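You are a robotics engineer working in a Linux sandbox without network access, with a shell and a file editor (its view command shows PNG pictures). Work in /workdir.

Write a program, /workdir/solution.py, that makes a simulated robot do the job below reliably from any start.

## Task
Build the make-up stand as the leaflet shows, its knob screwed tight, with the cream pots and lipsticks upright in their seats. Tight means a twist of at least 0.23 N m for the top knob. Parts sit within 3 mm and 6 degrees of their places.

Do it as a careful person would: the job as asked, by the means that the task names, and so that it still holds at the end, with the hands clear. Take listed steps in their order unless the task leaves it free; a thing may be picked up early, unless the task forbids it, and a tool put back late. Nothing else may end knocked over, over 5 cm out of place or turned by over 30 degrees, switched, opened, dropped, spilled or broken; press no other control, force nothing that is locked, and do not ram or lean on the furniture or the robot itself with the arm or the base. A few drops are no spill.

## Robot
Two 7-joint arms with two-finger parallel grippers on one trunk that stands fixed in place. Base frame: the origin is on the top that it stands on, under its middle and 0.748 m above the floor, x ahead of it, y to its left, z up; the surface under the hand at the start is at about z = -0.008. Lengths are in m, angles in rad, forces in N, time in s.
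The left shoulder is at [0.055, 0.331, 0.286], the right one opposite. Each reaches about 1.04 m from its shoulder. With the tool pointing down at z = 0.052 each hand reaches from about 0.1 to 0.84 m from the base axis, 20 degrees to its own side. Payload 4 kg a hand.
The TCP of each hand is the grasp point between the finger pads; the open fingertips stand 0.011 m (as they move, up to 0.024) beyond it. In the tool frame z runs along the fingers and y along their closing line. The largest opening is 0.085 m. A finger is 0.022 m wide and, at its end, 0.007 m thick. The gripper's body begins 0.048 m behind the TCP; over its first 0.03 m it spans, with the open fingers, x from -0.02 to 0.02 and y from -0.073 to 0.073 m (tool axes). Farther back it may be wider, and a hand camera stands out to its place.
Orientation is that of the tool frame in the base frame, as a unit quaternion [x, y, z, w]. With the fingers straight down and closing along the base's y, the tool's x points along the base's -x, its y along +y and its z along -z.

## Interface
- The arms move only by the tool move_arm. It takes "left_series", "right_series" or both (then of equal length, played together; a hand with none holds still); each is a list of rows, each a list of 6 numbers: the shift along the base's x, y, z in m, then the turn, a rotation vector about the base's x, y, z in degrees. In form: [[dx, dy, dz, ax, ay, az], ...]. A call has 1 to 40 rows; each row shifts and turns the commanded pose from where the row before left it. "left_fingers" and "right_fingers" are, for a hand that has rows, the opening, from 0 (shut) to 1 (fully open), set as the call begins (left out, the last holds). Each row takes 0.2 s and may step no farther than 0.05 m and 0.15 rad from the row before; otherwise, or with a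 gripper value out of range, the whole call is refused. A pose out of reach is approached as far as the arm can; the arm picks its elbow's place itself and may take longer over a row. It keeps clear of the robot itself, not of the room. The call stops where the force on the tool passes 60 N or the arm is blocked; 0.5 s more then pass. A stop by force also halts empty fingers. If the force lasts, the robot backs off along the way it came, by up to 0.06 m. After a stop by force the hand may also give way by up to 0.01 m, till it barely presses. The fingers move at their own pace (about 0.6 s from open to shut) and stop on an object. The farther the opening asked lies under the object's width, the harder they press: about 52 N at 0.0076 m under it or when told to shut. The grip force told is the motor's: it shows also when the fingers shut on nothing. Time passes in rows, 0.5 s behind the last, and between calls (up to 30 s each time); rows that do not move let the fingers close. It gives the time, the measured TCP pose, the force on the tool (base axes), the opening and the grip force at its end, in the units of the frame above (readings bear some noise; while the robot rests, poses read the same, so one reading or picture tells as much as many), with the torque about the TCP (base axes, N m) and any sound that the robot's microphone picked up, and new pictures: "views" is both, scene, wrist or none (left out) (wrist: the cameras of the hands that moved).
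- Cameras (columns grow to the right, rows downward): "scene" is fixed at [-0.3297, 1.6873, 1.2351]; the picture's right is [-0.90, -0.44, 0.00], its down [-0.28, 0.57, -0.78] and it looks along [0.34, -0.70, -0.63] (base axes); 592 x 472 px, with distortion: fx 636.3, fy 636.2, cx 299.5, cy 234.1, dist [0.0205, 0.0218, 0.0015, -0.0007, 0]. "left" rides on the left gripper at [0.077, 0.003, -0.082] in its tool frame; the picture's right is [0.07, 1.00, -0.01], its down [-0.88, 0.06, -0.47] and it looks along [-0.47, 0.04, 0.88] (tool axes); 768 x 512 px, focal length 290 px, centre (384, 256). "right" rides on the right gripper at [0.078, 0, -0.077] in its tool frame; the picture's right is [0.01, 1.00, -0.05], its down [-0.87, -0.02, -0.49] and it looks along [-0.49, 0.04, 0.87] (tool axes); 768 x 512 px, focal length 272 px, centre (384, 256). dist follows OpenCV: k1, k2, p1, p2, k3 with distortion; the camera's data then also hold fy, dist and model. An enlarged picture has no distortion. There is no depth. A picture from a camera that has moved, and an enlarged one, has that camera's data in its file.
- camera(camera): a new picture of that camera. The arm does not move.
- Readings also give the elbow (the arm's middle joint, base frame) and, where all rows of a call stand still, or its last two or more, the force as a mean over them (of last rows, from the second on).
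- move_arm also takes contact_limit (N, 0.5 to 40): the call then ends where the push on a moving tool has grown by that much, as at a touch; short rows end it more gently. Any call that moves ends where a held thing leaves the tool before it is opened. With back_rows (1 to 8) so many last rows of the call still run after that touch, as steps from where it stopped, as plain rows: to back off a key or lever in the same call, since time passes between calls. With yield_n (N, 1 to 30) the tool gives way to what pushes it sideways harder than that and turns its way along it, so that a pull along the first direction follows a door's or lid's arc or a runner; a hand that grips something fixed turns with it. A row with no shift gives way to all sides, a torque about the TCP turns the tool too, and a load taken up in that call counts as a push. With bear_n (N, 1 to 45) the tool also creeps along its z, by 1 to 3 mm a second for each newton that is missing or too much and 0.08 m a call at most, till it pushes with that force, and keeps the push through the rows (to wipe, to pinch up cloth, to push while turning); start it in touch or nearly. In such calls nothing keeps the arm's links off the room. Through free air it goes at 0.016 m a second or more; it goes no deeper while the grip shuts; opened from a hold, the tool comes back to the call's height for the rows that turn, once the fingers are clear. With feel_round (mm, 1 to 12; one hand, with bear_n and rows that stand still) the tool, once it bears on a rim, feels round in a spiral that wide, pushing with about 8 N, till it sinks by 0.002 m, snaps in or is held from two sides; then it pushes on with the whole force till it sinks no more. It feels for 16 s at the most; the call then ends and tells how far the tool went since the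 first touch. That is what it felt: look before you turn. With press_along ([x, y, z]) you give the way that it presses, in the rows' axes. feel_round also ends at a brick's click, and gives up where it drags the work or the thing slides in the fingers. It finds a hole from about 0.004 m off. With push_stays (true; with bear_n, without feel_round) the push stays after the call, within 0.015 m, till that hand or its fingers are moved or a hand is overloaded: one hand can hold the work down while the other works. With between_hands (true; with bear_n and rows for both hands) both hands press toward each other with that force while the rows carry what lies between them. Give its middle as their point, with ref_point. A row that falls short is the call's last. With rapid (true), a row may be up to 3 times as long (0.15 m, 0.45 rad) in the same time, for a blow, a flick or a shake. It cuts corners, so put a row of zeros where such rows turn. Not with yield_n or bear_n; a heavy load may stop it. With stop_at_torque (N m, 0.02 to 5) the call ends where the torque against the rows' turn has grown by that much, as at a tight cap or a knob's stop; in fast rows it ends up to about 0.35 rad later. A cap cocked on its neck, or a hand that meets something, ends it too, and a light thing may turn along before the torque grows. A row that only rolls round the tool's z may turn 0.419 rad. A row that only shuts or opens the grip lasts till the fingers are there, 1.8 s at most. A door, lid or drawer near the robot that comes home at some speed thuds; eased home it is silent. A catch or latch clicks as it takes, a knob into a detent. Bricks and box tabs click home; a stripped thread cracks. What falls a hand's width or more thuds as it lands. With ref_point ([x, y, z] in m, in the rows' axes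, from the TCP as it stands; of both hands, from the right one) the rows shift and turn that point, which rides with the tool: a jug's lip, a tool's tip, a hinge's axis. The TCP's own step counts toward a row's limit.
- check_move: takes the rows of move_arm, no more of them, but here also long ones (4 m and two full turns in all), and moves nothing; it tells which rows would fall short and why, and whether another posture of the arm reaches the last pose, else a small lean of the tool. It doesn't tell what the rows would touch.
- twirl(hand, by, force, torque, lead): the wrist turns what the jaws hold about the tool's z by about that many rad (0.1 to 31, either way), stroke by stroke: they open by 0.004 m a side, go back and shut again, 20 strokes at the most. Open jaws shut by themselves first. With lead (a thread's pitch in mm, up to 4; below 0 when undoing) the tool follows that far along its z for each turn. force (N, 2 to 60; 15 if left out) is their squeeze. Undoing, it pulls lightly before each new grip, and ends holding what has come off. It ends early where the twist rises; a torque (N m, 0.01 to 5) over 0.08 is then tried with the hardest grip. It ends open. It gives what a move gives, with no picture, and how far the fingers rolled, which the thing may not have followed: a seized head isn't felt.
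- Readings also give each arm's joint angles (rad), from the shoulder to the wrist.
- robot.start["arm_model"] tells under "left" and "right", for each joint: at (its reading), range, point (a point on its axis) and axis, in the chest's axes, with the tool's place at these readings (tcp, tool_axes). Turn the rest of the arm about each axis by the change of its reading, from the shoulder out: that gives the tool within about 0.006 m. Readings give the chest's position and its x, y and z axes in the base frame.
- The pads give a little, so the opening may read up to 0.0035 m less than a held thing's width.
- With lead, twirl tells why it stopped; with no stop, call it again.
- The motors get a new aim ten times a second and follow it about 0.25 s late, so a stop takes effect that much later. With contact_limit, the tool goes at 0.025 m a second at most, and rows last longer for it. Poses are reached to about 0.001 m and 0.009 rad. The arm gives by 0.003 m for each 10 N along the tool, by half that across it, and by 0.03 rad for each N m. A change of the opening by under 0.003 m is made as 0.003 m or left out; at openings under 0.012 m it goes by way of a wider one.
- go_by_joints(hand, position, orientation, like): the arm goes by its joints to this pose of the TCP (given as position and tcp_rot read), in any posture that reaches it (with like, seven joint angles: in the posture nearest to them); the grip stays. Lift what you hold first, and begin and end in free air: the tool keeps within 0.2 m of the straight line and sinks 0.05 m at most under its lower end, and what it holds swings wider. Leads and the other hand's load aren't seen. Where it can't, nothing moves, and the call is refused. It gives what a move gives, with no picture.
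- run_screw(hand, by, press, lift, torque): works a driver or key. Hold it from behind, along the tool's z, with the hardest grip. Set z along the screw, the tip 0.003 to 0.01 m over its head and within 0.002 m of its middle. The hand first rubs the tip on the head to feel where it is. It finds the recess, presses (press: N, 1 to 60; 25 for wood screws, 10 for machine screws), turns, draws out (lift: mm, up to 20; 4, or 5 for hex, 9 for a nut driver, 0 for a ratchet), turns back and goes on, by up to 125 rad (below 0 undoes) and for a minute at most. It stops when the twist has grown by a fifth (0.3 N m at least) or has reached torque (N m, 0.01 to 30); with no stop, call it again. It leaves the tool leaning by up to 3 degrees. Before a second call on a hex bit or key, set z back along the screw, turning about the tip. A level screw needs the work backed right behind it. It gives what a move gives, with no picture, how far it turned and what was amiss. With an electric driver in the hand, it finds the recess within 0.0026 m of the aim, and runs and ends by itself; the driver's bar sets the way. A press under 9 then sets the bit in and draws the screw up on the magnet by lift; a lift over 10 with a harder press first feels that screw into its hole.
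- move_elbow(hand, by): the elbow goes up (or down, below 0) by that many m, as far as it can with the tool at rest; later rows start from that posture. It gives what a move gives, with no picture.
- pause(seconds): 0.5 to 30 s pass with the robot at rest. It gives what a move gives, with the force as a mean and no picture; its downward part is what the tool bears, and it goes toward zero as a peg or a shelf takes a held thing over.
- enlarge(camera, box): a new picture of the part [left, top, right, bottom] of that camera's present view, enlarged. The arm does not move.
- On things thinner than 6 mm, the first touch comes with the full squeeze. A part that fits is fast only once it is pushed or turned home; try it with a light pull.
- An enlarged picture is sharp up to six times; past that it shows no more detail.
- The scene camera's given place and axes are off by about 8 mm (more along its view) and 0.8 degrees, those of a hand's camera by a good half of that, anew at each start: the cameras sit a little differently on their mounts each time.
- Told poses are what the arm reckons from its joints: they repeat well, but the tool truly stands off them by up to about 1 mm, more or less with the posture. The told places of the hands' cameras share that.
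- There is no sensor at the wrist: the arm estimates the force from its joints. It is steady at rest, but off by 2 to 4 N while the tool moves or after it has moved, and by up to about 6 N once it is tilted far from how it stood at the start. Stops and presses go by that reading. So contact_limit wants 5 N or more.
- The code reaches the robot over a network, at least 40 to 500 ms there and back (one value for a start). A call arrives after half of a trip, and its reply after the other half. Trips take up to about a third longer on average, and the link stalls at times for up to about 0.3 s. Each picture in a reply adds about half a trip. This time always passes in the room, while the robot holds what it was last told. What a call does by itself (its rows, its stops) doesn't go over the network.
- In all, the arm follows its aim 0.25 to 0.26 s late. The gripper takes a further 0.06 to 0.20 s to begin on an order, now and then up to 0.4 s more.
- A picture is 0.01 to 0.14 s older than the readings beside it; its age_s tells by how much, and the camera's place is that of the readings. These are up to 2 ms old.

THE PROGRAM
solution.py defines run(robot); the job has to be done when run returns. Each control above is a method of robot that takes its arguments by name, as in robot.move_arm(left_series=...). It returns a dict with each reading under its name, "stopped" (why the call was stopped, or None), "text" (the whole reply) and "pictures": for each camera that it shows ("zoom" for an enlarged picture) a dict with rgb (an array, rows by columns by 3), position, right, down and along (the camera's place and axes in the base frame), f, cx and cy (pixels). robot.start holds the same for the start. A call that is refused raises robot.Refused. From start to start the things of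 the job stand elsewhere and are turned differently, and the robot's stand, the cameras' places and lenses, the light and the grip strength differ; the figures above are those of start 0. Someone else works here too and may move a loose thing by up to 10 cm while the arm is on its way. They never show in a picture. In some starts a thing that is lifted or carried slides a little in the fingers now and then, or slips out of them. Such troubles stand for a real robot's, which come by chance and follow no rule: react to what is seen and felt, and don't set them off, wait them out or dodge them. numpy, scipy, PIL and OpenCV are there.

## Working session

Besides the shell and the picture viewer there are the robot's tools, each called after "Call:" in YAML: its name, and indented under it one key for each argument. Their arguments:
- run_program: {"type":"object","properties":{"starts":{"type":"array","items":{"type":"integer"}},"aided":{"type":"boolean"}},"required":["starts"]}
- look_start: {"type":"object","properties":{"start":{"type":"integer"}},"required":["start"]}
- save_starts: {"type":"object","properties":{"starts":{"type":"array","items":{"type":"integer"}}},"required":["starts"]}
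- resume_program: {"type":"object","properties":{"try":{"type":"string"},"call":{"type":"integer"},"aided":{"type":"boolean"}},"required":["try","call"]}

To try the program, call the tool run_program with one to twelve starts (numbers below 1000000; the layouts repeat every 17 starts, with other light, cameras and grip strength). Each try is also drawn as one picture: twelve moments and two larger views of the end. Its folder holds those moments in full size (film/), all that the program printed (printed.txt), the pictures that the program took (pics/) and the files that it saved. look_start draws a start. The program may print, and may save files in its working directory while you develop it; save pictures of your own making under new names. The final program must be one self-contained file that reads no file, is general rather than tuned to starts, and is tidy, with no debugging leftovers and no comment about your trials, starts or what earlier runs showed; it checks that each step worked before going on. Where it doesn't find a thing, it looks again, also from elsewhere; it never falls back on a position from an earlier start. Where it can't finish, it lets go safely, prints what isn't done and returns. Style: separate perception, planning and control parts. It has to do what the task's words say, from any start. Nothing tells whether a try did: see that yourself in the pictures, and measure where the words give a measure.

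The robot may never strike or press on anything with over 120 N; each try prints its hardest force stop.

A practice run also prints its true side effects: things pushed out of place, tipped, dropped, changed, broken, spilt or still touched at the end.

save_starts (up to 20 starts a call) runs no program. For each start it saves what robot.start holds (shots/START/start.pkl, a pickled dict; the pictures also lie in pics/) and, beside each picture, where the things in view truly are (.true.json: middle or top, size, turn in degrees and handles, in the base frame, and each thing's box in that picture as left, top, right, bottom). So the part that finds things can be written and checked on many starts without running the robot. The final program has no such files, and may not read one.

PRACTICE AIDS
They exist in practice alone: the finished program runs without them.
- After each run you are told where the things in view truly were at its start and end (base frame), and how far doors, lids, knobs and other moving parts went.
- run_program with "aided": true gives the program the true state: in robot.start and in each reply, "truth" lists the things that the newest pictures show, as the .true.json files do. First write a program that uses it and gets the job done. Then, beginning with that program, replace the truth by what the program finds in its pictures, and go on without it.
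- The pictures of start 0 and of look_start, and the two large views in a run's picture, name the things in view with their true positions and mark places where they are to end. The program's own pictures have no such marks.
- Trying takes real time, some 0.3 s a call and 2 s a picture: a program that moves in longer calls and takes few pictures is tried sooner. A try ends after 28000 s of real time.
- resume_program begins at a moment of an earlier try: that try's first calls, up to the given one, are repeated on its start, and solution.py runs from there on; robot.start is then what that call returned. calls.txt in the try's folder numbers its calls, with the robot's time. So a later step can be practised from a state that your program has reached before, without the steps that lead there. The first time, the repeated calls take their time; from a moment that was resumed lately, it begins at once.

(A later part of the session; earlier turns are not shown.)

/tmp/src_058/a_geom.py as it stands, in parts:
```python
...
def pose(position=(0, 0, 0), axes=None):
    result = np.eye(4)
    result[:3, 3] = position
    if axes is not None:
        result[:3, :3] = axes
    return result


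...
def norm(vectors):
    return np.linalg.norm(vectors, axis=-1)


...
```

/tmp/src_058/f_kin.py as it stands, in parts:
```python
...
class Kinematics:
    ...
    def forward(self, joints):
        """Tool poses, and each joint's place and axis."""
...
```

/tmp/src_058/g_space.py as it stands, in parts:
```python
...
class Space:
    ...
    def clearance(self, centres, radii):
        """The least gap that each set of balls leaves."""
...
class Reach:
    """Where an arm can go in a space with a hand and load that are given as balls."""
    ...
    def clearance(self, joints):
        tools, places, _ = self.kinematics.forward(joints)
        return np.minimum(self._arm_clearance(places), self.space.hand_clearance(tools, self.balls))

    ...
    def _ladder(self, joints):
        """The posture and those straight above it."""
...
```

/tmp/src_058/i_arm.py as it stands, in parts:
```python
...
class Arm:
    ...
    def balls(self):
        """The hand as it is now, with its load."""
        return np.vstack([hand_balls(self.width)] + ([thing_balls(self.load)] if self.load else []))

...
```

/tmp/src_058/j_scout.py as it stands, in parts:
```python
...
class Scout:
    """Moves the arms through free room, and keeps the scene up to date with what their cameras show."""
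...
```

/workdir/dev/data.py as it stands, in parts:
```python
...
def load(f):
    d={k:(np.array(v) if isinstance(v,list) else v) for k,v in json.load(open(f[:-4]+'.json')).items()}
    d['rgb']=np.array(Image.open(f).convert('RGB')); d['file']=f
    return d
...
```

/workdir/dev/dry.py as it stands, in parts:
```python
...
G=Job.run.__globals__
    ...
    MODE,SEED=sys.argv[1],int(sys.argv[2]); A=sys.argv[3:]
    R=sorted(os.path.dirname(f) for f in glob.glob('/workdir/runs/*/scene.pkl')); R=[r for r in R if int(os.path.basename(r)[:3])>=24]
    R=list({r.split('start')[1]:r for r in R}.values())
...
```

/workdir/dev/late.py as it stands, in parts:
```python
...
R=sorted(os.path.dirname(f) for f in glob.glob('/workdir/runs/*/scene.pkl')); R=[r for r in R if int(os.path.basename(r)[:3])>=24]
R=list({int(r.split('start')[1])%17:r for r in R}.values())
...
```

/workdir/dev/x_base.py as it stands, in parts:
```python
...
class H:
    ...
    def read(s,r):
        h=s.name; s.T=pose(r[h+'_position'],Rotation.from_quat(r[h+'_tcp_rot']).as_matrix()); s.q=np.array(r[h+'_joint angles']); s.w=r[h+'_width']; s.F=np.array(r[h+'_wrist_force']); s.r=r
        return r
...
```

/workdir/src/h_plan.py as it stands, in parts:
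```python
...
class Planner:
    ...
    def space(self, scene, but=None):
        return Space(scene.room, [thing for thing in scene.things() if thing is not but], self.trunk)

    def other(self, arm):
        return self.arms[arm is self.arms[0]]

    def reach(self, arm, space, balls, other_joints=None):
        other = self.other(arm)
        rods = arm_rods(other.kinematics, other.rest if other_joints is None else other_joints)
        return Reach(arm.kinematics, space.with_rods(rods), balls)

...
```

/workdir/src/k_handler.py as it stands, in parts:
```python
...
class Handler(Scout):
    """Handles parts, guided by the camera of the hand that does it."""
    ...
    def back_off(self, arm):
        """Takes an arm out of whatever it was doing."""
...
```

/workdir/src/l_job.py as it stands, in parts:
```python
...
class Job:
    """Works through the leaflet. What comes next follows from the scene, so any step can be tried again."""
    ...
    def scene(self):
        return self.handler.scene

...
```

```bash
cd /workdir/dev; cat > tmp.py <<'E'
import sys; sys.argv=['x','045:84','3']
import dry
from dry import *
_a=Job._advance
def adv(J):
    w=lambda *a: sys.stderr.write(' '.join(map(str,a))+'\n')
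    try: _a(J)
    except NoRoute:
        w(traceback.format_exc()[-700:]); s=J.handler
        for a in s.arms:
            o=s.planner.other(a); R=s.planner.reach(a,s.planner.space(s.scene),a.balls(),o.joints)
            w(a.name,a.joints,a.pose[:3,3],'rest',a.rest,'clear',R.clearance(np.array([a.joints,a.rest])),'ladder',len(R._ladder(a.joints)), a.load and a.load.kind)
        w([(t.kind,t.middle) for t in s.scene.loose])
        os._exit(0)
Job._advance=adv
exec(open('late.py').read())
E
python tmp.py >/dev/null
```

```text
ion.arm.load)), LOOKING_WIDTH).arm
          ~~~~~~~^^^^^^^^^^^^^^^^^^^^^^^^^^^^^^^^^^^^^^^^^^^^^^^^^^^^^^^^^^^^^^^^^^^^^^^^^^
  File "/workdir/src/j_scout.py", line 30, in go
    self._make_way_for(arm)
    ~~~~~~~~~~~~~~~~~~^^^^^
  File "/workdir/src/j_scout.py", line 74, in _make_way_for
    self.rest(self.planner.other(arm))
    ~~~~~~~~~^^^^^^^^^^^^^^^^^^^^^^^^^
  File "/workdir/src/j_scout.py", line 65, in rest
    self.go([posture_option(arm, arm.rest)], make_way=False)
    ~~~~~~~^^^^^^^^^^^^^^^^^^^^^^^^^^^^^^^^^^^^^^^^^^^^^^^^^
  File "/workdir/src/j_scout.py", line 44, in go
    raise NoRoute("no arm can get to where it is needed")
lib.NoRoute: no arm can get to where it is needed

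left [-1.049 -0.068  0.003  1.448  0.     1.762  0.005] [0.2   0.573 0.456] rest [-1.049 -0.068  0.003  1.448  0.     1.762  0.005] clear [0.08 0.08] ladder 2 None
right [ 0.489  1.483 -1.228  1.73   2.688  0.606 -1.436] [0.265 0.367 0.071] rest [-0.526 -0.068  0.003  1.448  0.     1.762  0.005] clear [-0.063  0.036] ladder 1 None
[('lipstick', array([0.55 , 0.411, 0.028])), ('lipstick', array([0.087, 0.185, 0.028])), ('lipstick', array([0.4  , 0.182, 0.028])), ('lipstick', array([0.491, 0.425, 0.028]))]
```

```bash
cd /workdir/dev; sed -n '/    def swing/,/    def feel/p' ../src/i_arm.py | head -40; cat > tmp.py <<'E'
import sys; sys.argv=['x','045:84','3']
import dry
from dry import *
w=lambda *a: sys.stderr.write(' '.join(map(str,a))+'\n')
_t=Handler.tighten
def tighten(s,place):
    for n in ('move','swing'):
        def mk(f,n):
            def g(a,*x,**k): f(a,*x,**k); w(n,a.name,a.joints,a.pose[:3,3])
            return g
        setattr(Arm,n,mk(getattr(Arm,n),n))
    _t(s,place); [s.back_off(a) for a in s.arms]
    os._exit(0)
Handler.tighten=tighten
exec(open('late.py').read())
E
python tmp.py >/dev/null
```

```text
    def swing(self, joints):
        """Turns all joints evenly to a posture. Where the robot will not, it goes by halves, and at last by rows."""
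        legs = np.linspace(self.joints, joints, math.ceil((np.abs(joints - self.joints) / np.r_[[1.1] * 6, 3.3]).max() + 1e-9) + 1)
        for start, like in zip(legs, legs[1:]):
            way = self.kinematics.forward(np.linspace(start, like, 5)[1:])[0]
            try:
                self._order(self.robot.go_by_joints, hand=self.name, position=way[-1][:3, 3].tolist(), like=like.tolist(),
                            orientation=Rotation.from_matrix(way[-1][:3, :3]).as_quat().tolist())
            except Refusal:
                note("REFUSED", start, like, __import__("sys").exc_info()[1])  #dev
                if np.abs(like - start).max() > 0.4:
                    self.swing((start + like) / 2)
                    self.swing(like)
                else:
                    self.move(*way)
            self._check_arrival(way[-1])

    def travel(self, route):
        """Goes up to the route and along it."""
        first = self.kinematics.forward(route[0][None])[0][0]
        if gap(first, self.pose)[0] > 0.01:
            self.move(first)
        for before, joints in zip(route, route[1:]):
            if joints is not before:
                self.swing(joints)

    def open_to(self, opening):
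        self._rows([np.zeros(6)], opening)

    def grip(self, width, hardest=False):
        """Grips a sturdy thing firmly, and tells whether it has the expected width."""
        self.open_to(0.0 if hardest else width - 0.008)
        return self.squeeze > 5 and -min(3.5 * MM, width - MM) < self.width - width < 2.5 * MM

    def grip_gently(self, width):
        """Shuts a little farther each time till the fingers just bear on a fragile thing, and tells whether they do.

        The more the thing gives, the frailer and lighter it is, and the less of a squeeze has to do.
        """
        for under in np.arange(0.68, 2.3, 0.12) * MM:swing left [-1.049 -0.068  0.003  1.448  0.     1.762  0.005] [0.2   0.573 0.456]
move right [-0.523 -0.044  0.005  1.294  0.     1.892  0.005] [ 0.302 -0.47   0.496]
swing right [ 0.474  0.771 -1.429  1.3    1.059  0.649 -0.338] [0.265 0.367 0.472]
move right [ 0.489  1.483 -1.228  1.73   2.688  0.606 -1.436] [0.265 0.367 0.071]
move right [ 0.489  1.483 -1.228  1.73   2.688  0.606 -1.436] [0.265 0.367 0.071]
move right [ 0.551  1.517 -1.211  1.618  2.688  0.562 -1.421] [0.265 0.397 0.054]
swing left [-0.675 -0.033  0.002  2.087  0.     1.088 -0.09 ] [0.267 0.495 0.251]
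move right [ 0.489  1.483 -1.228  1.73   2.688  0.606 -1.436] [0.265 0.367 0.071]
```

```bash
cd /workdir/dev; cat > tmp.py <<'E'
import dry
from dry import *
G['note']=lambda *a:None
_go=Scout.go; _route=Reach.route; L={}
def route(R,start,end,rest,low=False):
    r=_route(R,start,end,rest,low); L['r']=r; L['s']=start; return r
Reach.route=route
def go(s,*a,**k):
    o=_go(s,*a,**k); r=L['r']; K=o.arm.kinematics
    el=lambda j:K.forward(j[None])[1][0,3]
    d=norm(el(o.arm.joints)-el(o.joints)); up=abs(r[0][2]-L['s'][2]); dn=abs(r[-1][2]-o.joints[2])
    if d>.01 or max(up,dn)>.3: s.events.append('[%d %s el%.0f up%.1f dn%.1f z%.2f j2 %.1f]'%(len(s.scene.filled),sys._getframe(1).f_code.co_name[:6],d*1e3,up,dn,K.forward(r[-1][None])[0][0,2,3],o.joints[1]))
    return o
Scout.go=go
dry.MODE,dry.SEED='plain',2
R=sorted(os.path.dirname(f) for f in glob.glob('/workdir/runs/*/scene.pkl')); R=[r for r in R if int(os.path.basename(r)[:3])>=24]
R=list({int(r.split('start')[1])%17:r for r in R}.values())
VERB[0]=False
with Pool(2,maxtasksperchild=3) as p:
    for r in p.imap(one,R): sys.stdout.write(r[:10]+r[r.index('|'):][22:]+'\n'); sys.stdout.flush()
E
cp tmp.py drift.py; time python tmp.py
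```

```text
060:64 L135 turn-90 [9 _hover el2 up0.0 dn0.5 z0.25 j2 0.5] [10 rest el0 up0.4 dn0.0 z0.46 j2 -0.1]
060:236 L10 down:pot
045:84 L16down:lipst turn-90 [17 _strad el19 up0.0 dn0.3 z0.48 j2 0.9]
060:85 L0 own:pot turn-180 turn90 [10 _hover el0 up0.4 dn0.0 z0.35 j2 0.1] [17 _strad el14 up0.0 dn1.1 z0.44 j2 0.8] [17 rest el0 up1.2 dn0.0 z0.46 j2 -0.1]
056:52 L1 2 down:sleev down:pot turn90 [8 _hover el6 up0.0 dn0.6 z0.26 j2 0.5] [9 _hover el0 up0.5 dn0.0 z0.23 j2 0.6]
055:70 L2 turn90
060:71 L3 down:foot
059:55 L4 7
055:90 L5 down:pot turn90
056:92 L7 down:sleev down:lipst turn-90 [8 _hover el2 up0.0 dn0.6 z0.49 j2 0.6] turn90 [9 _hover el0 up0.4 dn0.0 z0.25 j2 0.4]
059:93 L8 down:lipst [1 _hover el1 up0.4 dn0.1 z0.34 j2 0.6] [4 _hover el10 up0.0 dn0.7 z0.24 j2 0.4] turn90 [5 _hover el0 up0.5 dn0.0 z0.25 j2 0.2] turn90 [9 _hover el1 up0.0 dn0.4 z0.46 j2 0.6] [9 _hover el0 up0.5 dn0.0 z0.25 j2 0.6]
055:77 L9 [17 _strad el10 up0.0 dn0.0 z0.24 j2 0.6]
040:61 L10[5 _hover el13 up0.0 dn0.5 z0.24 j2 0.6] [5 _hover el0 up0.6 dn0.0 z0.28 j2 1.0]
040:62 L113
059:63 L12 steep
059:65 L148
045:74 L6 0
real	3m26.900s
user	6m31.951s
sys	0m1.944s
```

```bash
cd /workdir && ls && wc -l src/* && grep -n "_ladder" -n src/*.py && grep -n "def extra_moves" -A45 src/h_plan.py
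```

```text
dev
pics
runs
shots
solution.py
src
start0
   127 src/a_geom.py
   291 src/b_shapes.py
   213 src/c_fit.py
   405 src/d_find.py
    93 src/dd_close.py
   155 src/e_scene.py
    86 src/f_kin.py
   203 src/g_space.py
   443 src/h_plan.py
   218 src/i_arm.py
   244 src/j_scout.py
   319 src/k_handler.py
   193 src/l_job.py
  2990 total
src/g_space.py:143:    def _ladder(self, joints):
src/g_space.py:171:        ups, downs = self._ladder(start), self._ladder(end)
382:    def extra_moves(self, scene, stand, most):
383-        """How many moves beyond the leaflet's it takes to build the stand at a pose, if fewer than most."""
384-        cleared = self.in_the_way(scene, stand)
385-        extra = len(cleared)
386-        scene = scene.without(cleared + scene.stock("foot")).supposing(stand=stand, filled=scene.steps[0])
387-        for places in scene.steps[1:]:
388-            kind, served = places[0].kind, [place for _, place in self.pairings(scene, places)]
389-            others = [place for place in places if place not in served]
390-            turning = self.turning(scene.supposing(filled=scene.filled + served), others)
391-            extra += (len(scene.stock(kind)) - len(served)) * (0.7 if turning else 3 if "divider" in kind else 1.2)
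392-            scene = scene.without(scene.stock(kind)).supposing(filled=scene.filled + places)
393-            if extra >= most or not (turning or all(self.grippable(scene, scene.part_at(place)) for place in others)) or \
394-                    (places[0].proud and not self.screwing(scene)):
395-                note("site fails at", kind, extra, len(served))  #dev
396-                return np.inf
397-        return extra
398-
399-    def shut_in(self, scene):
400-        """The loose parts that can be gripped now, but no longer when the stand has grown up to their step."""
401-        def at_its_step(thing):
402-            last = max(index for index, place in enumerate(scene.places) if place.kind == thing.kind)
403-            return scene.supposing(filled=scene.places[:last + 1], loose=[], stand=shifted(
404-                scene.stand, 5 * MM * unit((thing.middle - scene.stand[:3, 3]) * [1, 1, 0])))
405-
406-        return [thing for thing in scene.loose if thing.shape.radius < 0.025 and not self.grippable(at_its_step(thing), thing)
407-                and self.grippable(scene, thing)]
408-
409-    def hindrances(self, scene, things):
410-        """The loose parts next to those of the things that cannot be gripped for such parts, the nearest first."""
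411-        hemmed_in = [thing for thing in things if not self.grippable(scene, thing) and self.grippable(scene.supposing(loose=[]), thing)]
412-        return [other for thing in hemmed_in for other in sorted(scene.near(thing), key=lambda other: other.distance(thing.corners).min())
413-                if other in scene.loose]
414-
415-    def site(self, scene, foot):
416-        """The pose at which to build the stand: where the foot is, unless another saves work."""
417-        def clutter(stand):
418-            return sum(1 if thing.shape.radius < 0.025 else 99 for thing in self.in_the_way(scene, stand))
419-
420-        best = foot.pose
421-        least = self.extra_moves(scene, best, 20) if clutter(best) < 20 else np.inf
422-        if least <= self.FOOT_MOVE:
423-            return best
424-        level = scene.room.level
425-        spots = np.mgrid[0.24:0.55:0.02, -0.5:0.51:0.02, level:level + 1].reshape(3, -1).T
426-        spots = spots[self.space(scene.supposing(loose=[], racks=[])).top_within(spots, 0.09) < level + 0.004]
427-        strain = np.max([np.abs(norm((spots - arm.kinematics.shoulder)[:, :2]) - 0.46) for arm in self.arms], axis=0)
```

```bash
cd /workdir && cat src/g_space.py && sed -n 1,443p src/h_plan.py
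```

```text
# =====================================================================================
# Planning: free room, postures and routes
# =====================================================================================

# The robot's camera mast, as rods of (one end, the other, radius).
MAST = [((0, 0, 0), (0, 0, 0.03), 0.053), ((-0.1, 0, 0.08), (0.045, 0, 0.08), 0.033), ((0, 0, 0.09), (-0.27, 0, 1.09), 0.028)]


class Space:
    """The room left free by what stands on the table, known or not, and by rods that stand for the robot.

    It is kept as maps of the greatest height within several distances of each spot.
    """

    STEP, UNIT = Room.STEP / 2, 0.1 * MM
    RINGS = np.array([0, 1, 2, 3, 4, 6, 8, 10, 13, 16, 20, 25, 31, 38, 46])

    def __init__(self, room, things, rods=()):
        self.level, self.rods = room.level, list(rods)
        self.maps = self._room_maps(room, room.changes).copy()
        for thing in things:
            low, patch = self._thing_maps(thing.shape, thing.pose.tobytes())
            window = self.maps[low[0]:, low[1]:][:len(patch), :patch.shape[1]]
            np.maximum(window, patch[:len(window), :window.shape[1]], out=window)

    @classmethod
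    def _spread(cls, heights):
        maps = [np.int16(heights / cls.UNIT)]
        for inner, ring in zip(cls.RINGS, cls.RINGS[1:]):
            source, more = (maps[0], ring) if ring <= 4 else (maps[-1], ring - inner)
            maps.append(cv2.dilate(source, np.uint8(np.hypot(*np.mgrid[-more:more + 1, -more:more + 1]) <= more + 0.3)))
        return cv2.merge(maps)

    @classmethod
    @functools.lru_cache(1)
    def _room_maps(cls, room, _changes):
        return cls._spread((room.heights() + np.float32(room.level)).repeat(2, 0).repeat(2, 1))

    @classmethod
    @functools.lru_cache(100)
    def _thing_maps(cls, shape, pose_bytes):
        """The first cell of a window round a thing, and the maps within it."""
        frame = np.frombuffer(pose_bytes).reshape(4, 4)
        cells = (apply(frame, shape.corners)[:, :2] - Room.CORNER) / cls.STEP
        low = np.maximum(cells.min(0).astype(int) - cls.RINGS[-1], 0)
        heights = np.full(np.ptp(cells, axis=0).astype(int) + 2 * cls.RINGS[-1] + 2, -1.0)
        for solid in shape.solids:
            corners = apply(frame, solid.corners)
            covered = np.argwhere(fill(np.zeros(heights.shape, np.uint8), (corners[:, :2] - Room.CORNER) / cls.STEP - low, 1))
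            if tilt_of(frame) < 3 * DEG:
                spots = np.c_[(covered + low) * cls.STEP + Room.CORNER, np.full(len(covered), corners[:, 2].mean())]
                covered = covered[solid.distance(apply(inverse(frame), spots)) < 0]
            np.maximum.at(heights, tuple(covered.T), corners[:, 2].max())
        return low, cls._spread(heights)

    def with_rods(self, rods):
        space = copy.copy(self)
        space.rods = self.rods + list(rods)
        return space

    def tops(self, points):
        """The greatest height within each of the rings round the points."""
        cells = np.clip(((points[..., :2] - Room.CORNER) / self.STEP).round(), 0, np.array(self.maps.shape[:2]) - 1).astype(int)
        return self.maps[cells[..., 0], cells[..., 1]] * np.float32(self.UNIT)

    def top_within(self, points, distance):
        return self.tops(points)[..., min(np.searchsorted(self.RINGS * self.STEP, distance), len(self.RINGS) - 1)]

    def clearance(self, centres, radii):
        """The least gap that each set of balls leaves."""
        above = np.maximum(np.float32(centres[..., 2:]) - self.tops(centres), 0)
        gaps = np.sqrt((above ** 2 + np.float32(np.r_[0, self.RINGS[:-1] + 0.5] * self.STEP) ** 2).min(-1))
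        for start, end, radius in self.rods:
            along, away = np.subtract(end, start), centres - start
            share = np.clip(away @ along / (along @ along), 0, 1)
            gaps = np.minimum(gaps, norm(away - share[..., None] * along) - radius)
        return (gaps - radii).min(-1)

    def hand_clearance(self, tools, balls):
        return self.clearance(balls[:, :3] @ tools[:, :3, :3].transpose(0, 2, 1) + tools[:, None, :3, 3], balls[:, 3])


def crowding(gaps, least, ample):
    """A cost that grows from nothing at an ample gap to one at the least, and is endless below that."""
    return np.where(gaps < least, np.inf, np.clip((ample - gaps) / (ample - least), 0, 1) ** 2)


class Reach:
    """Where an arm can go in a space with a hand and load that are given as balls."""

    SWIVELS = (0, 0.35, -0.35, 0.7, -0.7)
    LEAST_MARGINS = np.array([0.15, 0.06, 0.15, 0.05, 0.15, 0.06, 0.2])
    RUNG, CEILING = 0.04, 0.5
    ABOVE_POST, ABOVE_PARTS = 0.19, 0.085

    def __init__(self, kinematics, space, balls):
        self.kinematics, self.space, self.balls = kinematics, space, balls

    def _arm_clearance(self, places):
        shoulder, elbow, wrist = self.kinematics.shoulder, places[:, None, 3], places[:, None, 5]
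        upper = shoulder + np.linspace(0.5, 1, 5)[:, None] * (elbow - shoulder)
        lower = elbow + np.linspace(0.15, 1, 6)[:, None] * (wrist - elbow)
        return self.space.clearance(np.concatenate([upper, lower], axis=1), 0.068)

    def clearance(self, joints):
        tools, places, _ = self.kinematics.forward(joints)
        return np.minimum(self._arm_clearance(places), self.space.hand_clearance(tools, self.balls))

    def _strain(self, joints, slack=0.0):
        """A cost for being near the joints' limits, a stretched elbow or wrist, or obstacles with the arm."""
        return crowding(self.kinematics.margins(joints) + slack, self.LEAST_MARGINS, self.LEAST_MARGINS + 0.25).sum(1) + \
            crowding(joints[:, 3] + slack, 0.3, 0.7) + crowding(np.abs(joints[:, 5]) + slack, 0.15, 0.4) + \
            crowding(self._arm_clearance(self.kinematics.forward(joints)[1]) + slack / 10, 0.012, 0.04)

    def postures(self, targets, rise=0.0, least=MM):
        """The best posture for each tool pose from which the tool can also go up by rise, and its cost."""
        room, slack = 2 * crowding(self.space.hand_clearance(targets, self.balls), least, least + 0.012), 10 * max(MM - least, 0)
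        joints, costs = np.zeros((len(targets), 7)), np.full(len(targets), np.inf)
        for swivel in self.SWIVELS:
            index = np.flatnonzero(room + abs(swivel) < costs)
            if not len(index):
                continue
            low, reached = self.kinematics.solve(targets[index], swivel)
            cost = room[index] + abs(swivel) + np.where(reached, self._strain(low, slack), np.inf)
            if rise:
                high, reached = self.kinematics.follow(low, raised(targets[index], rise), 5)
                cost += np.where(reached & (np.abs(high - low).max(1) < 1.2), self._strain(high, slack) / 2, np.inf)
            better = cost < costs[index]
            joints[index[better]], costs[index[better]] = low[better], cost[better]
        return joints, costs

    def straight(self, joints, shift, least=MM):
        """The posture after a straight move of the tool, or None if the arm cannot make it."""
        tool, joints = self.kinematics.forward(joints[None])[0], joints[None]
        least = min(least, self.clearance(joints)[0] - MM)
        for share in np.linspace(0, 1, math.ceil(norm(shift) / 0.02) + 1)[1:]:
            joints, reached = self.kinematics.follow(joints, shifted(tool, share * shift), 2)
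            if not reached[0] or self.kinematics.margins(joints).min() < 0.02 or joints[0, 3] < 0.2 or \
                    self.clearance(joints)[0] < least:
                return None
        return joints[0]

    def _ladder(self, joints):
        """The posture and those straight above it."""
        rungs = [joints]
        for _ in np.arange(self.kinematics.forward(joints[None])[0][0, 2, 3] + self.RUNG, self.CEILING, self.RUNG):
            higher = self.straight(rungs[-1], self.RUNG * UP)
            if higher is None:
                break
            rungs.append(higher)
        return rungs

    def _margins(self, joints, least, floor=ABOVE_PARTS):
        """How much clearer and higher the postures are than a swing needs, which stays above what may have been moved."""
        tools = self.kinematics.forward(joints)[0]
        lowest = (tools[:, 2, :3] @ self.balls[:, :3].T + tools[:, 2, 3:] - self.balls[:, 3]).min(1)
        return np.minimum(lowest - self.space.level - floor, self.clearance(joints) - least)

    def _free(self, start, end, *needs):
        """Whether a swing is free. From an end that is short of margin it has to lead to more."""
        path = np.linspace(start, end, 4 * int(np.abs(end - start).max() / 0.2) + 5)
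        for part in (path[::4], path):
            margins, places = self._margins(part, *needs), self.kinematics.forward(part)[0][:, :3, 3]
            excused = np.min([margins[i] - MM + 0.2 * norm(places - places[i]) for i in (0, -1)], axis=0)
            if (margins < np.minimum(excused, 0)).any():
                return False
        return True

    def route(self, start, end, rest, low=False):
        """Postures that lead from above start to above end by turning the joints evenly, or None."""
        ups, downs = self._ladder(start), self._ladder(end)
        for needs in ((0.022, 0.0 if low else self.ABOVE_POST), (0.022, self.ABOVE_PARTS), (0.008, self.ABOVE_PARTS)):
            firsts, lasts = (np.flatnonzero(self._margins(np.array(rungs), *needs) > 0) for rungs in (ups, downs))
            for first, last in sorted(itertools.product(firsts, lasts), key=sum):
                if self._free(ups[first], downs[last], *needs):
                    return [ups[first], downs[last]]
        return self._detour(ups[-1], downs[-1], rest)

    def _detour(self, start, end, rest):
        """A route by way of postures that are scattered round and between its ends and the arm's rest, or None."""
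        chance, corners = np.random.default_rng(0), np.array([start, end, rest])
        scattered = np.vstack([(chance.dirichlet([0.5] * 3, (150, 7)) * corners.T).sum(-1),
                               corners.repeat(50, 0) + chance.normal(0, 0.2, (150, 7))])
        scattered = scattered[self._strain(scattered) < np.inf]
        for least in (0.012, 0.004):
            stops = scattered[self._margins(scattered, least) > 0]
            firsts, lasts = ([home] + [stop for stop in stops[np.argsort(norm(stops - home))[:60:2]] if self._free(home, stop, least)]
                             for home in (start, end))
            ways = [[start, first, last, end] for first, last in itertools.product(firsts, lasts)]
            for way in sorted(ways, key=lambda way: np.abs(np.diff(way, axis=0)).max(1).sum())[:200]:
                if self._free(way[1], way[2], least):
                    return way
        return None


def arm_rods(kinematics, joints):
    """An arm at a posture, as rods."""
    tool, places, _ = (value[0] for value in kinematics.forward(joints[None]))
    palm, camera, tips = apply(tool, [(0, 0, -0.07), (0.07, 0, -0.125), (0, 0, -0.01)])
    return [(kinematics.shoulder, places[3], 0.075), (places[3], places[5], 0.068), (places[5], palm, 0.075),
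            (palm, camera, 0.055), (palm, tips, 0.05)]


# =====================================================================================
# Planning: grasps, transfers, views and the building site
# =====================================================================================

HOVER = 0.07  # how far above a grip the hand stops to look
FULL_WIDTH, LOOKING_WIDTH = 0.085, 0.014  # the largest opening, and one at which the fingers hide little
PASSING_WAY = 0.1  # how far from a part that it is to take over a hand waits
STRADDLING_WIDTH, STRADDLING_WAY = 0.016, 0.035  # the opening at which, and the way by which, they go over a divider


class Hold:
    """A way to grip a part: tool poses in its frame, one for each lean, that take the fingers down to a point.

    The point is given for the part at the pose rest. From there the fingers go on by plunge, perhaps to the table.
    farthest is how far from its shoulder an arm can still lift the part.
    """

    def __init__(self, lowest, yaw, width, leans, beyond=8 * MM, cost=0.0, rest=np.eye(4), plunge=0.0, farthest=2.0):
        leans = np.array(leans) * DEG
        self.width, self.opening, self.plunge, self.farthest = width, max(width + 0.008, LOOKING_WIDTH), plunge, farthest
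        self.costs = cost + leans ** 2
        pads = [pose(lowest + UP * (beyond * math.cos(lean) + 0.011 * abs(math.sin(lean))), tool_axes(yaw, lean)) for lean in leans]
        self.grasps = inverse(rest) @ pads @ pose(UP * (beyond - finger_reach(width)))

    def withdrawn(self, tool, thing, by):
        """A tool that grips a thing, drawn up in the plane of its pads till the fingertips are that far from it."""
        way = unit(UP - tool[:3, 1] * tool[2, 1])
        tips = apply(tool, [(side, 0, finger_reach(self.width)) for side in (-0.011, 0.011)])
        return shifted(tool, way * ((thing.corners @ way).max() - (tips @ way).min() + by))


def holds(thing, u):
    """The ways to grip a part."""
    kind, shape = thing.kind, thing.shape

    def up_to(lean):
        return range(-lean, lean + 1, 10)

    def by_top(depth, lean, axes=UPRIGHT, aside=0, yaw=0, **more):
        _, width, height = np.ptp(shape.corners @ axes.T, axis=0)
        return Hold((aside * u, 0, max(height - depth * u, 4 * MM)), yaw, width, up_to(lean), rest=shape.resting(axes), **more)

    if kind == "foot":
        return [Hold(UP * (POST_TOP - 25) * u, 0, 2 * shape.solids[1].half[1], up_to(40), farthest=0.47)]
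    if "tier" in kind:
        rim, lowest, small = shape.radius - TIER_WALL * u / 2, TIER_FLOOR * u + 2.5 * MM, kind == "small tier"
        ways = [Hold(heading(turn * DEG) * rim + UP * lowest, (turn + side) * DEG, TIER_WALL * u, up_to(10 if small else 20), beyond=4 * MM)
                for turn in (17, 73) for side in (-90, 90)]
        return ways + [Hold(UP * (HUB_TOP - 8.3) * u, 0, 2 * HUB_HALF * u, up_to(10), beyond=3 * MM, cost=3)] * small
    if "divider" in kind:
        usual = by_top(18 if kind == "long divider" else 16, 40, beyond=6 * MM)
        others = [by_top(16, 50, axes, cost=0.5) for axes in (ON_SIDE, ON_HEAD)]
        end = shape.half[0] / u - 14
        others += [by_top(0, 40, *way, yaw, cost=3, plunge=3.7 * MM) for yaw in (0, math.pi)
                   for way in ((ON_FACE, 0), (ON_FACE, end), (ON_FACE, -end), (ON_FACE @ ON_SIDE, 4))]
    else:
        usual = by_top({"pot": 24, "knob": 17, "lipstick": 26, "sleeve": 18}[kind], 50, beyond=7 * MM)
        others = [by_top(30, 50, axes, cost=0.5) for axes in (ON_SIDE, ON_HEAD)] + [by_top(shape.half[0] / u + 4, 50, ON_SIDE, cost=1.5)]
    return [usual] + [hold for hold in others if thing.tipped and hold.opening < FULL_WIDTH]


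def viewing_poses(mount, point, leans, ranges, yaws=range(0, 360, 30)):
    """Tool poses that show a point in the part of the picture that the fingers leave free. Lean 0 looks straight down."""
< truncated lines 267-441 >
...- 0.08, 0) + 0.3 * cramped)]:
            chosen += [spot] if all(norm(spot - other) > 0.08 for other in chosen) else []
        return chosen[:12]

    def staging(self, scene, things, places=()):
        """A transfer of one of the things to a free spot, and that goal; or None.

        From there it can be taken to one of the places. Failing that, a tipped thing is set as upright as it can be.
        """
        for thing in things:
            without, makeshifts = scene.without([thing]), []
            spots = self.free_spots(without, thing.shape.radius, thing.middle)
            for axes in [UPRIGHT] + [ON_SIDE, ON_FACE] * thing.tipped:
                for spot in spots:
                    elsewhere = bool(norm((spot - thing.middle)[:2]) > 0.08)
                    if not (elsewhere or (places and thing.tipped)):
                        continue
                    goals, ends = resting_poses(thing.shape, axes, spot), [scene.goal(place) for place in places]
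                    ends += [] if axes is UPRIGHT else resting_poses(thing.shape, UPRIGHT, spot)
                    moves = [move for move in zip(self.transfers(scene, [thing], goals, HOVER)[0], goals) if move[0].cost < np.inf]
                    onward = self.transfers(without, [thing.at(goal) for _, goal in moves], ends, HOVER)
                    costs = [move[0].cost + min((transfer.cost for transfer in row), default=0) for move, row in zip(moves, onward)]
                    if min(costs, default=np.inf) < np.inf:
                        return moves[np.argmin(costs)]
                    makeshifts += moves * (thing.tipped and elsewhere)
                if makeshifts:
                    return min(makeshifts, key=lambda move: move[0].cost)
        return None

    def relay(self, scene, kind, places=()):
        """How to pass a part that can only be gripped by its edges to the other hand, for one of the places or else to stand it up.

        That is the transfer that picks it up, the option at which it is offered, and the transfer that takes it over; or None.
        """
        return next(filter(None, (self._relay_of(scene, thing, places) for thing in scene.stock(kind) if thing.tipped)), None)

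    def _relay_of(self, scene, thing, places):
        space, seconds, choices = self.space(scene, but=thing), [], []
        firsts = list(itertools.takewhile(lambda transfer: transfer.hold.plunge, by_cost(self.pickings(scene, thing))))
        spots = self.free_spots(scene.without([thing]), thing.shape.radius, thing.middle) if firsts else []
        goals = [scene.goal(place) for place in places] or [goal for spot in spots for goal in resting_poses(thing.shape, UPRIGHT, spot)]
        for arm, hold in itertools.product(self.arms, holds(thing, scene.unit)[:2] if spots else []):
            placing = np.min([self.grips(arm, space, hold, goal, 2, HOVER)[1] for goal in goals], axis=(0, 2))
            seconds += [Transfer(cost, arm, thing, hold, turn @ grasp, None)
                        for turn in like_turns(2) for cost, grasp in zip(placing + hold.costs, hold.grasps)]
        for first in firsts:
            for second in by_cost(second._replace(cost=first.cost + second.cost + 2 * crowding(hands_apart(first, second), 0.004, 0.02))
                                  for second in seconds if second.arm is not first.arm)[:1]:
                choices += itertools.islice(filter(None, (self._meeting(space, first, second, spot) for spot in spots)), 3)
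        return min(choices, key=lambda choice: choice[2].cost, default=None)

    def _meeting(self, space, first, second, spot):
        """The best relay of two transfers above a spot, or None. The second one gets the posture in which its hand waits."""
        up, across = -unit(first.grasp[:3, 2] + second.grasp[:3, 2]), unit(first.grasp[:3, 2] - second.grasp[:3, 2])
        frames = np.array([pose(spot + UP * height, rot_z(yaw * DEG) @ rot_y(tilt * DEG) @ [across, np.cross(up, across), up])
                           for height in (0.08, 0.16) for yaw in range(0, 360, 30) for tilt in (-30, 0, 30)])
        offers, takings = (self.options(each.arm, space, frames @ each.grasp, hand_balls(each.hold.opening), least=0.03)
                           for each in (first, second))
        ways = [2 * effort(offer.joints, first.joints) + 8 * norm(offer.tool[:3, 3] - first.thing.middle) for offer in offers]
        costs = np.array([offer.cost + taking.cost for offer, taking in zip(offers, takings)]) + ways
        for index in np.argsort(costs)[:np.isfinite(costs).sum()]:
            offer, (_, taker, tool, joints) = offers[index], takings[index]
            reach = Reach(taker.kinematics, space.with_rods(arm_rods(offer.arm.kinematics, offer.joints)[:2]), hand_balls(second.hold.opening))
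            waiting = reach.straight(joints, -PASSING_WAY * tool[:3, 2], 0.025)
            if waiting is not None and reach.clearance(joints[None])[0] > 0.025:
                return first, offer, second._replace(cost=second.cost + costs[index], joints=waiting)
        return None

    def shove(self, scene, thing):
        """Options for shut fingers to come down behind or on a thing, and a shift that slides it into the open; or None."""
        space, core, balls = self.space(scene, but=thing), apply(thing.pose, thing.shape.core), hand_balls(0.0)

        def room(shifts):
            return min((other.distance(core + np.reshape(shifts, (-1, 1, 3))).min() for other in scene.near(thing)), default=1)

        choices = []
        for turn in np.radians(range(0, 360, 15)):
            shifts = np.linspace(0, 0.06, 7)[:, None] * heading(turn)
            if room(shifts) < min(room(shifts[0]), 0) - MM:
                continue
            behind, aside, below = ((thing.corners - thing.middle) @ rot_z(turn)).min(0)
            gain = self.grippable(scene.without([thing]), thing.at(shifted(thing.pose, shifts[5]))) + 20 * min(room(shifts[5]), 0.05)
            for ahead, side in itertools.product((behind - 0.016, -0.2 * behind, -0.6 * behind), (0, 0.6, -0.6)):
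                lowest = thing.middle + rot_z(turn) @ [ahead, side * aside, below + 1.5 * MM]
                tools = np.vstack([Hold(lowest, turn + yaw * DEG, 0.0, (-30, 0, 30), beyond=0).grasps for yaw in range(0, 360, 90)])
                tools = tools[np.all([space.hand_clearance(shifted(tools, shift), balls) > 0 for shift in shifts], axis=0)]
                if len(tools) and (ahead < 0 or norm((core - lowest)[:, :2]).min() < 8 * MM):
                    options = by_cost(option._replace(cost=option.cost + norm(option.tool[:2, 2])) for arm in self.arms
                                      for option in self.options(arm, space, tools, balls, HOVER, 0))
                    choices += [(option.cost + abs(side) - 2 * gain, options, shifts[-1]) for option in options[:1]]
        return min(choices, key=lambda choice: choice[0])[1:] if choices else None

    def turning(self, scene, places):
        """An option to grip the bare post, and an angle that turns places on the large tier to where they can be filled; or None."""
        if not places or places[0].carrier.kind != "large tier":
            return None
        hold = holds(scene.built()[0], scene.unit)[0]
        space, balls = self.space(scene.supposing(filled=scene.filled[1:])), hand_balls(hold.opening)
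        tools = scene.stand @ like_turns(4) @ hold.grasps[hold.costs.argmin()]
        options, choices = by_cost(option for arm in self.arms for option in self.options(arm, space, tools, balls, HOVER)), []
        for angles in np.radians([(90, 90), (-90, -90), (180, -180)]):
            after = scene.supposing(stand=scene.stand @ upright(0, 0, 0, angles[0]))
            fills = [transfer for transfer, _ in self.pairings(after, places)] or (self.relay(after, places[0].kind, places) or [])[2:]
            for option, angle in itertools.product(options if fills else [], set(angles)):
                way = option.arm.kinematics.rolled(option.joints, np.linspace(0, angle, 13))
                if option.arm.kinematics.margins(way)[:, 6].min() > 0.2 and self.reach(option.arm, space, balls).clearance(way).min() > 5 * MM:
                    strain = abs(angle) + 4 * norm((option.tool[:3, 3] - option.arm.kinematics.shoulder)[:2])
                    choices.append((option.cost + strain + sum(transfer.cost - 10 for transfer in fills), option, angle))
        return min(choices, key=lambda choice: choice[0])[1:] if choices else None

    def screwing(self, scene, leans=(40, 50, 60, 70)):
        """Options for one hand to straddle a long divider at one of the leans and for the other to turn the knob, or None."""
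        knob = scene.part_at(scene.knob_place)
        hold = holds(knob, scene.unit)[0]
        space, choices = self.space(scene.supposing(filled=[place for place in scene.filled if not place.proud])), []
        for turner in self.arms:
            tools = knob.pose @ like_turns(0) @ hold.grasps[hold.costs.argmin()]
            turning = by_cost(self.options(turner, space, tools, hand_balls(hold.opening), HOVER))
            if not turning or space.hand_clearance(tools, hand_balls(hold.opening)).min() < MM:
                continue
            start = min(turning, key=lambda option: abs(option.joints[6]) + option.cost)
            axis = start.tool[:3, 3] + np.outer([0.05, 0.11, 0.17, 0.3], UP)
            swept = space.with_rods([(axis[0], axis[1], 0.08), (axis[2], axis[3], 0.125)])
            tools = np.array([scene.part_at(place).pose @ pose(np.array([30, 0, 33]) * scene.unit, tool_axes(side, lean * math.cos(side)))
                              @ pose(-0.017 * UP) for place in scene.filled if place.kind == "long divider"
                              for side in (0, math.pi) for lean in np.radians(leans)])
            holder = self.other(turner)
            joints, costs = self.reach(holder, swept, hand_balls(STRADDLING_WIDTH), start.joints).postures(
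                tools @ pose(-STRADDLING_WAY * UP), 0.04)
            reached = holder.kinematics.follow(joints, tools)[1]
            choices += [(option.cost + start.cost, option, start) for option in by_cost(
                Option(cost, holder, *rest) for cost, *rest in zip(np.where(reached, costs, np.inf), tools, joints))]
        return min(choices, key=lambda choice: choice[0])[1:] if choices else None

    @staticmethod
    def in_the_way(scene, stand):
        """The loose things that have to go before the stand can be built at a pose."""
        def gap_to(thing):
            return norm((thing.corners - stand[:3, 3])[:, :2]).min()

        radii = {"large tier": scene.shapes["foot"].radius, "foot": -1}
        return [thing for thing in scene.loose + scene.racks if
                gap_to(thing) < radii.get(thing.kind, scene.shapes["large tier"].radius) + 0.012]

    def extra_moves(self, scene, stand, most):
        """How many moves beyond the leaflet's it takes to build the stand at a pose, if fewer than most."""
        cleared = self.in_the_way(scene, stand)
        extra = len(cleared)
        scene = scene.without(cleared + scene.stock("foot")).supposing(stand=stand, filled=scene.steps[0])
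        for places in scene.steps[1:]:
            kind, served = places[0].kind, [place for _, place in self.pairings(scene, places)]
            others = [place for place in places if place not in served]
            turning = self.turning(scene.supposing(filled=scene.filled + served), others)
            extra += (len(scene.stock(kind)) - len(served)) * (0.7 if turning else 3 if "divider" in kind else 1.2)
            scene = scene.without(scene.stock(kind)).supposing(filled=scene.filled + places)
            if extra >= most or not (turning or all(self.grippable(scene, scene.part_at(place)) for place in others)) or \
                    (places[0].proud and not self.screwing(scene)):
                note("site fails at", kind, extra, len(served))  #dev
                return np.inf
        return extra

    def shut_in(self, scene):
        """The loose parts that can be gripped now, but no longer when the stand has grown up to their step."""
        def at_its_step(thing):
            last = max(index for index, place in enumerate(scene.places) if place.kind == thing.kind)
            return scene.supposing(filled=scene.places[:last + 1], loose=[], stand=shifted(
                scene.stand, 5 * MM * unit((thing.middle - scene.stand[:3, 3]) * [1, 1, 0])))

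        return [thing for thing in scene.loose if thing.shape.radius < 0.025 and not self.grippable(at_its_step(thing), thing)
                and self.grippable(scene, thing)]

    def hindrances(self, scene, things):
        """The loose parts next to those of the things that cannot be gripped for such parts, the nearest first."""
        hemmed_in = [thing for thing in things if not self.grippable(scene, thing) and self.grippable(scene.supposing(loose=[]), thing)]
        return [other for thing in hemmed_in for other in sorted(scene.near(thing), key=lambda other: other.distance(thing.corners).min())
                if other in scene.loose]

    def site(self, scene, foot):
        """The pose at which to build the stand: where the foot is, unless another saves work."""
        def clutter(stand):
            return sum(1 if thing.shape.radius < 0.025 else 99 for thing in self.in_the_way(scene, stand))

        best = foot.pose
        least = self.extra_moves(scene, best, 20) if clutter(best) < 20 else np.inf
        if least <= self.FOOT_MOVE:
            return best
        level = scene.room.level
        spots = np.mgrid[0.24:0.55:0.02, -0.5:0.51:0.02, level:level + 1].reshape(3, -1).T
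        spots = spots[self.space(scene.supposing(loose=[], racks=[])).top_within(spots, 0.09) < level + 0.004]
        strain = np.max([np.abs(norm((spots - arm.kinematics.shoulder)[:, :2]) - 0.46) for arm in self.arms], axis=0)
        ranks = np.array([clutter(pose(spot)) for spot in spots]) + 10 * strain + norm(spots - foot.pose[:3, 3])
        tried = []
        for spot in spots[[index for index in np.argsort(ranks) if ranks[index] < 20]]:
            most, apart, yaws = (10, 0.05, (0, 45)) if least < np.inf else (40, 0.03, (0, 45, 22, 67))
            if len(tried) >= most or any(norm(spot - other) < apart for other in tried) or clutter(pose(spot)) + self.FOOT_MOVE >= least:
                continue
            tried.append(spot)
            bare = scene.without(self.in_the_way(scene, pose(spot)))
            for stand in (upright(*spot, yaw * DEG) for yaw in yaws):
                if clutter(stand) + self.FOOT_MOVE < least and self.transfers(bare, [foot], [stand], HOVER)[0][0].cost < np.inf:
                    extra = self.FOOT_MOVE + self.extra_moves(scene, stand, min(least - self.FOOT_MOVE, 20))
                    note("site", spot, yaw_of(stand), extra)  #dev
                    best, least = (stand, extra) if extra < least else (best, least)
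        return best
```

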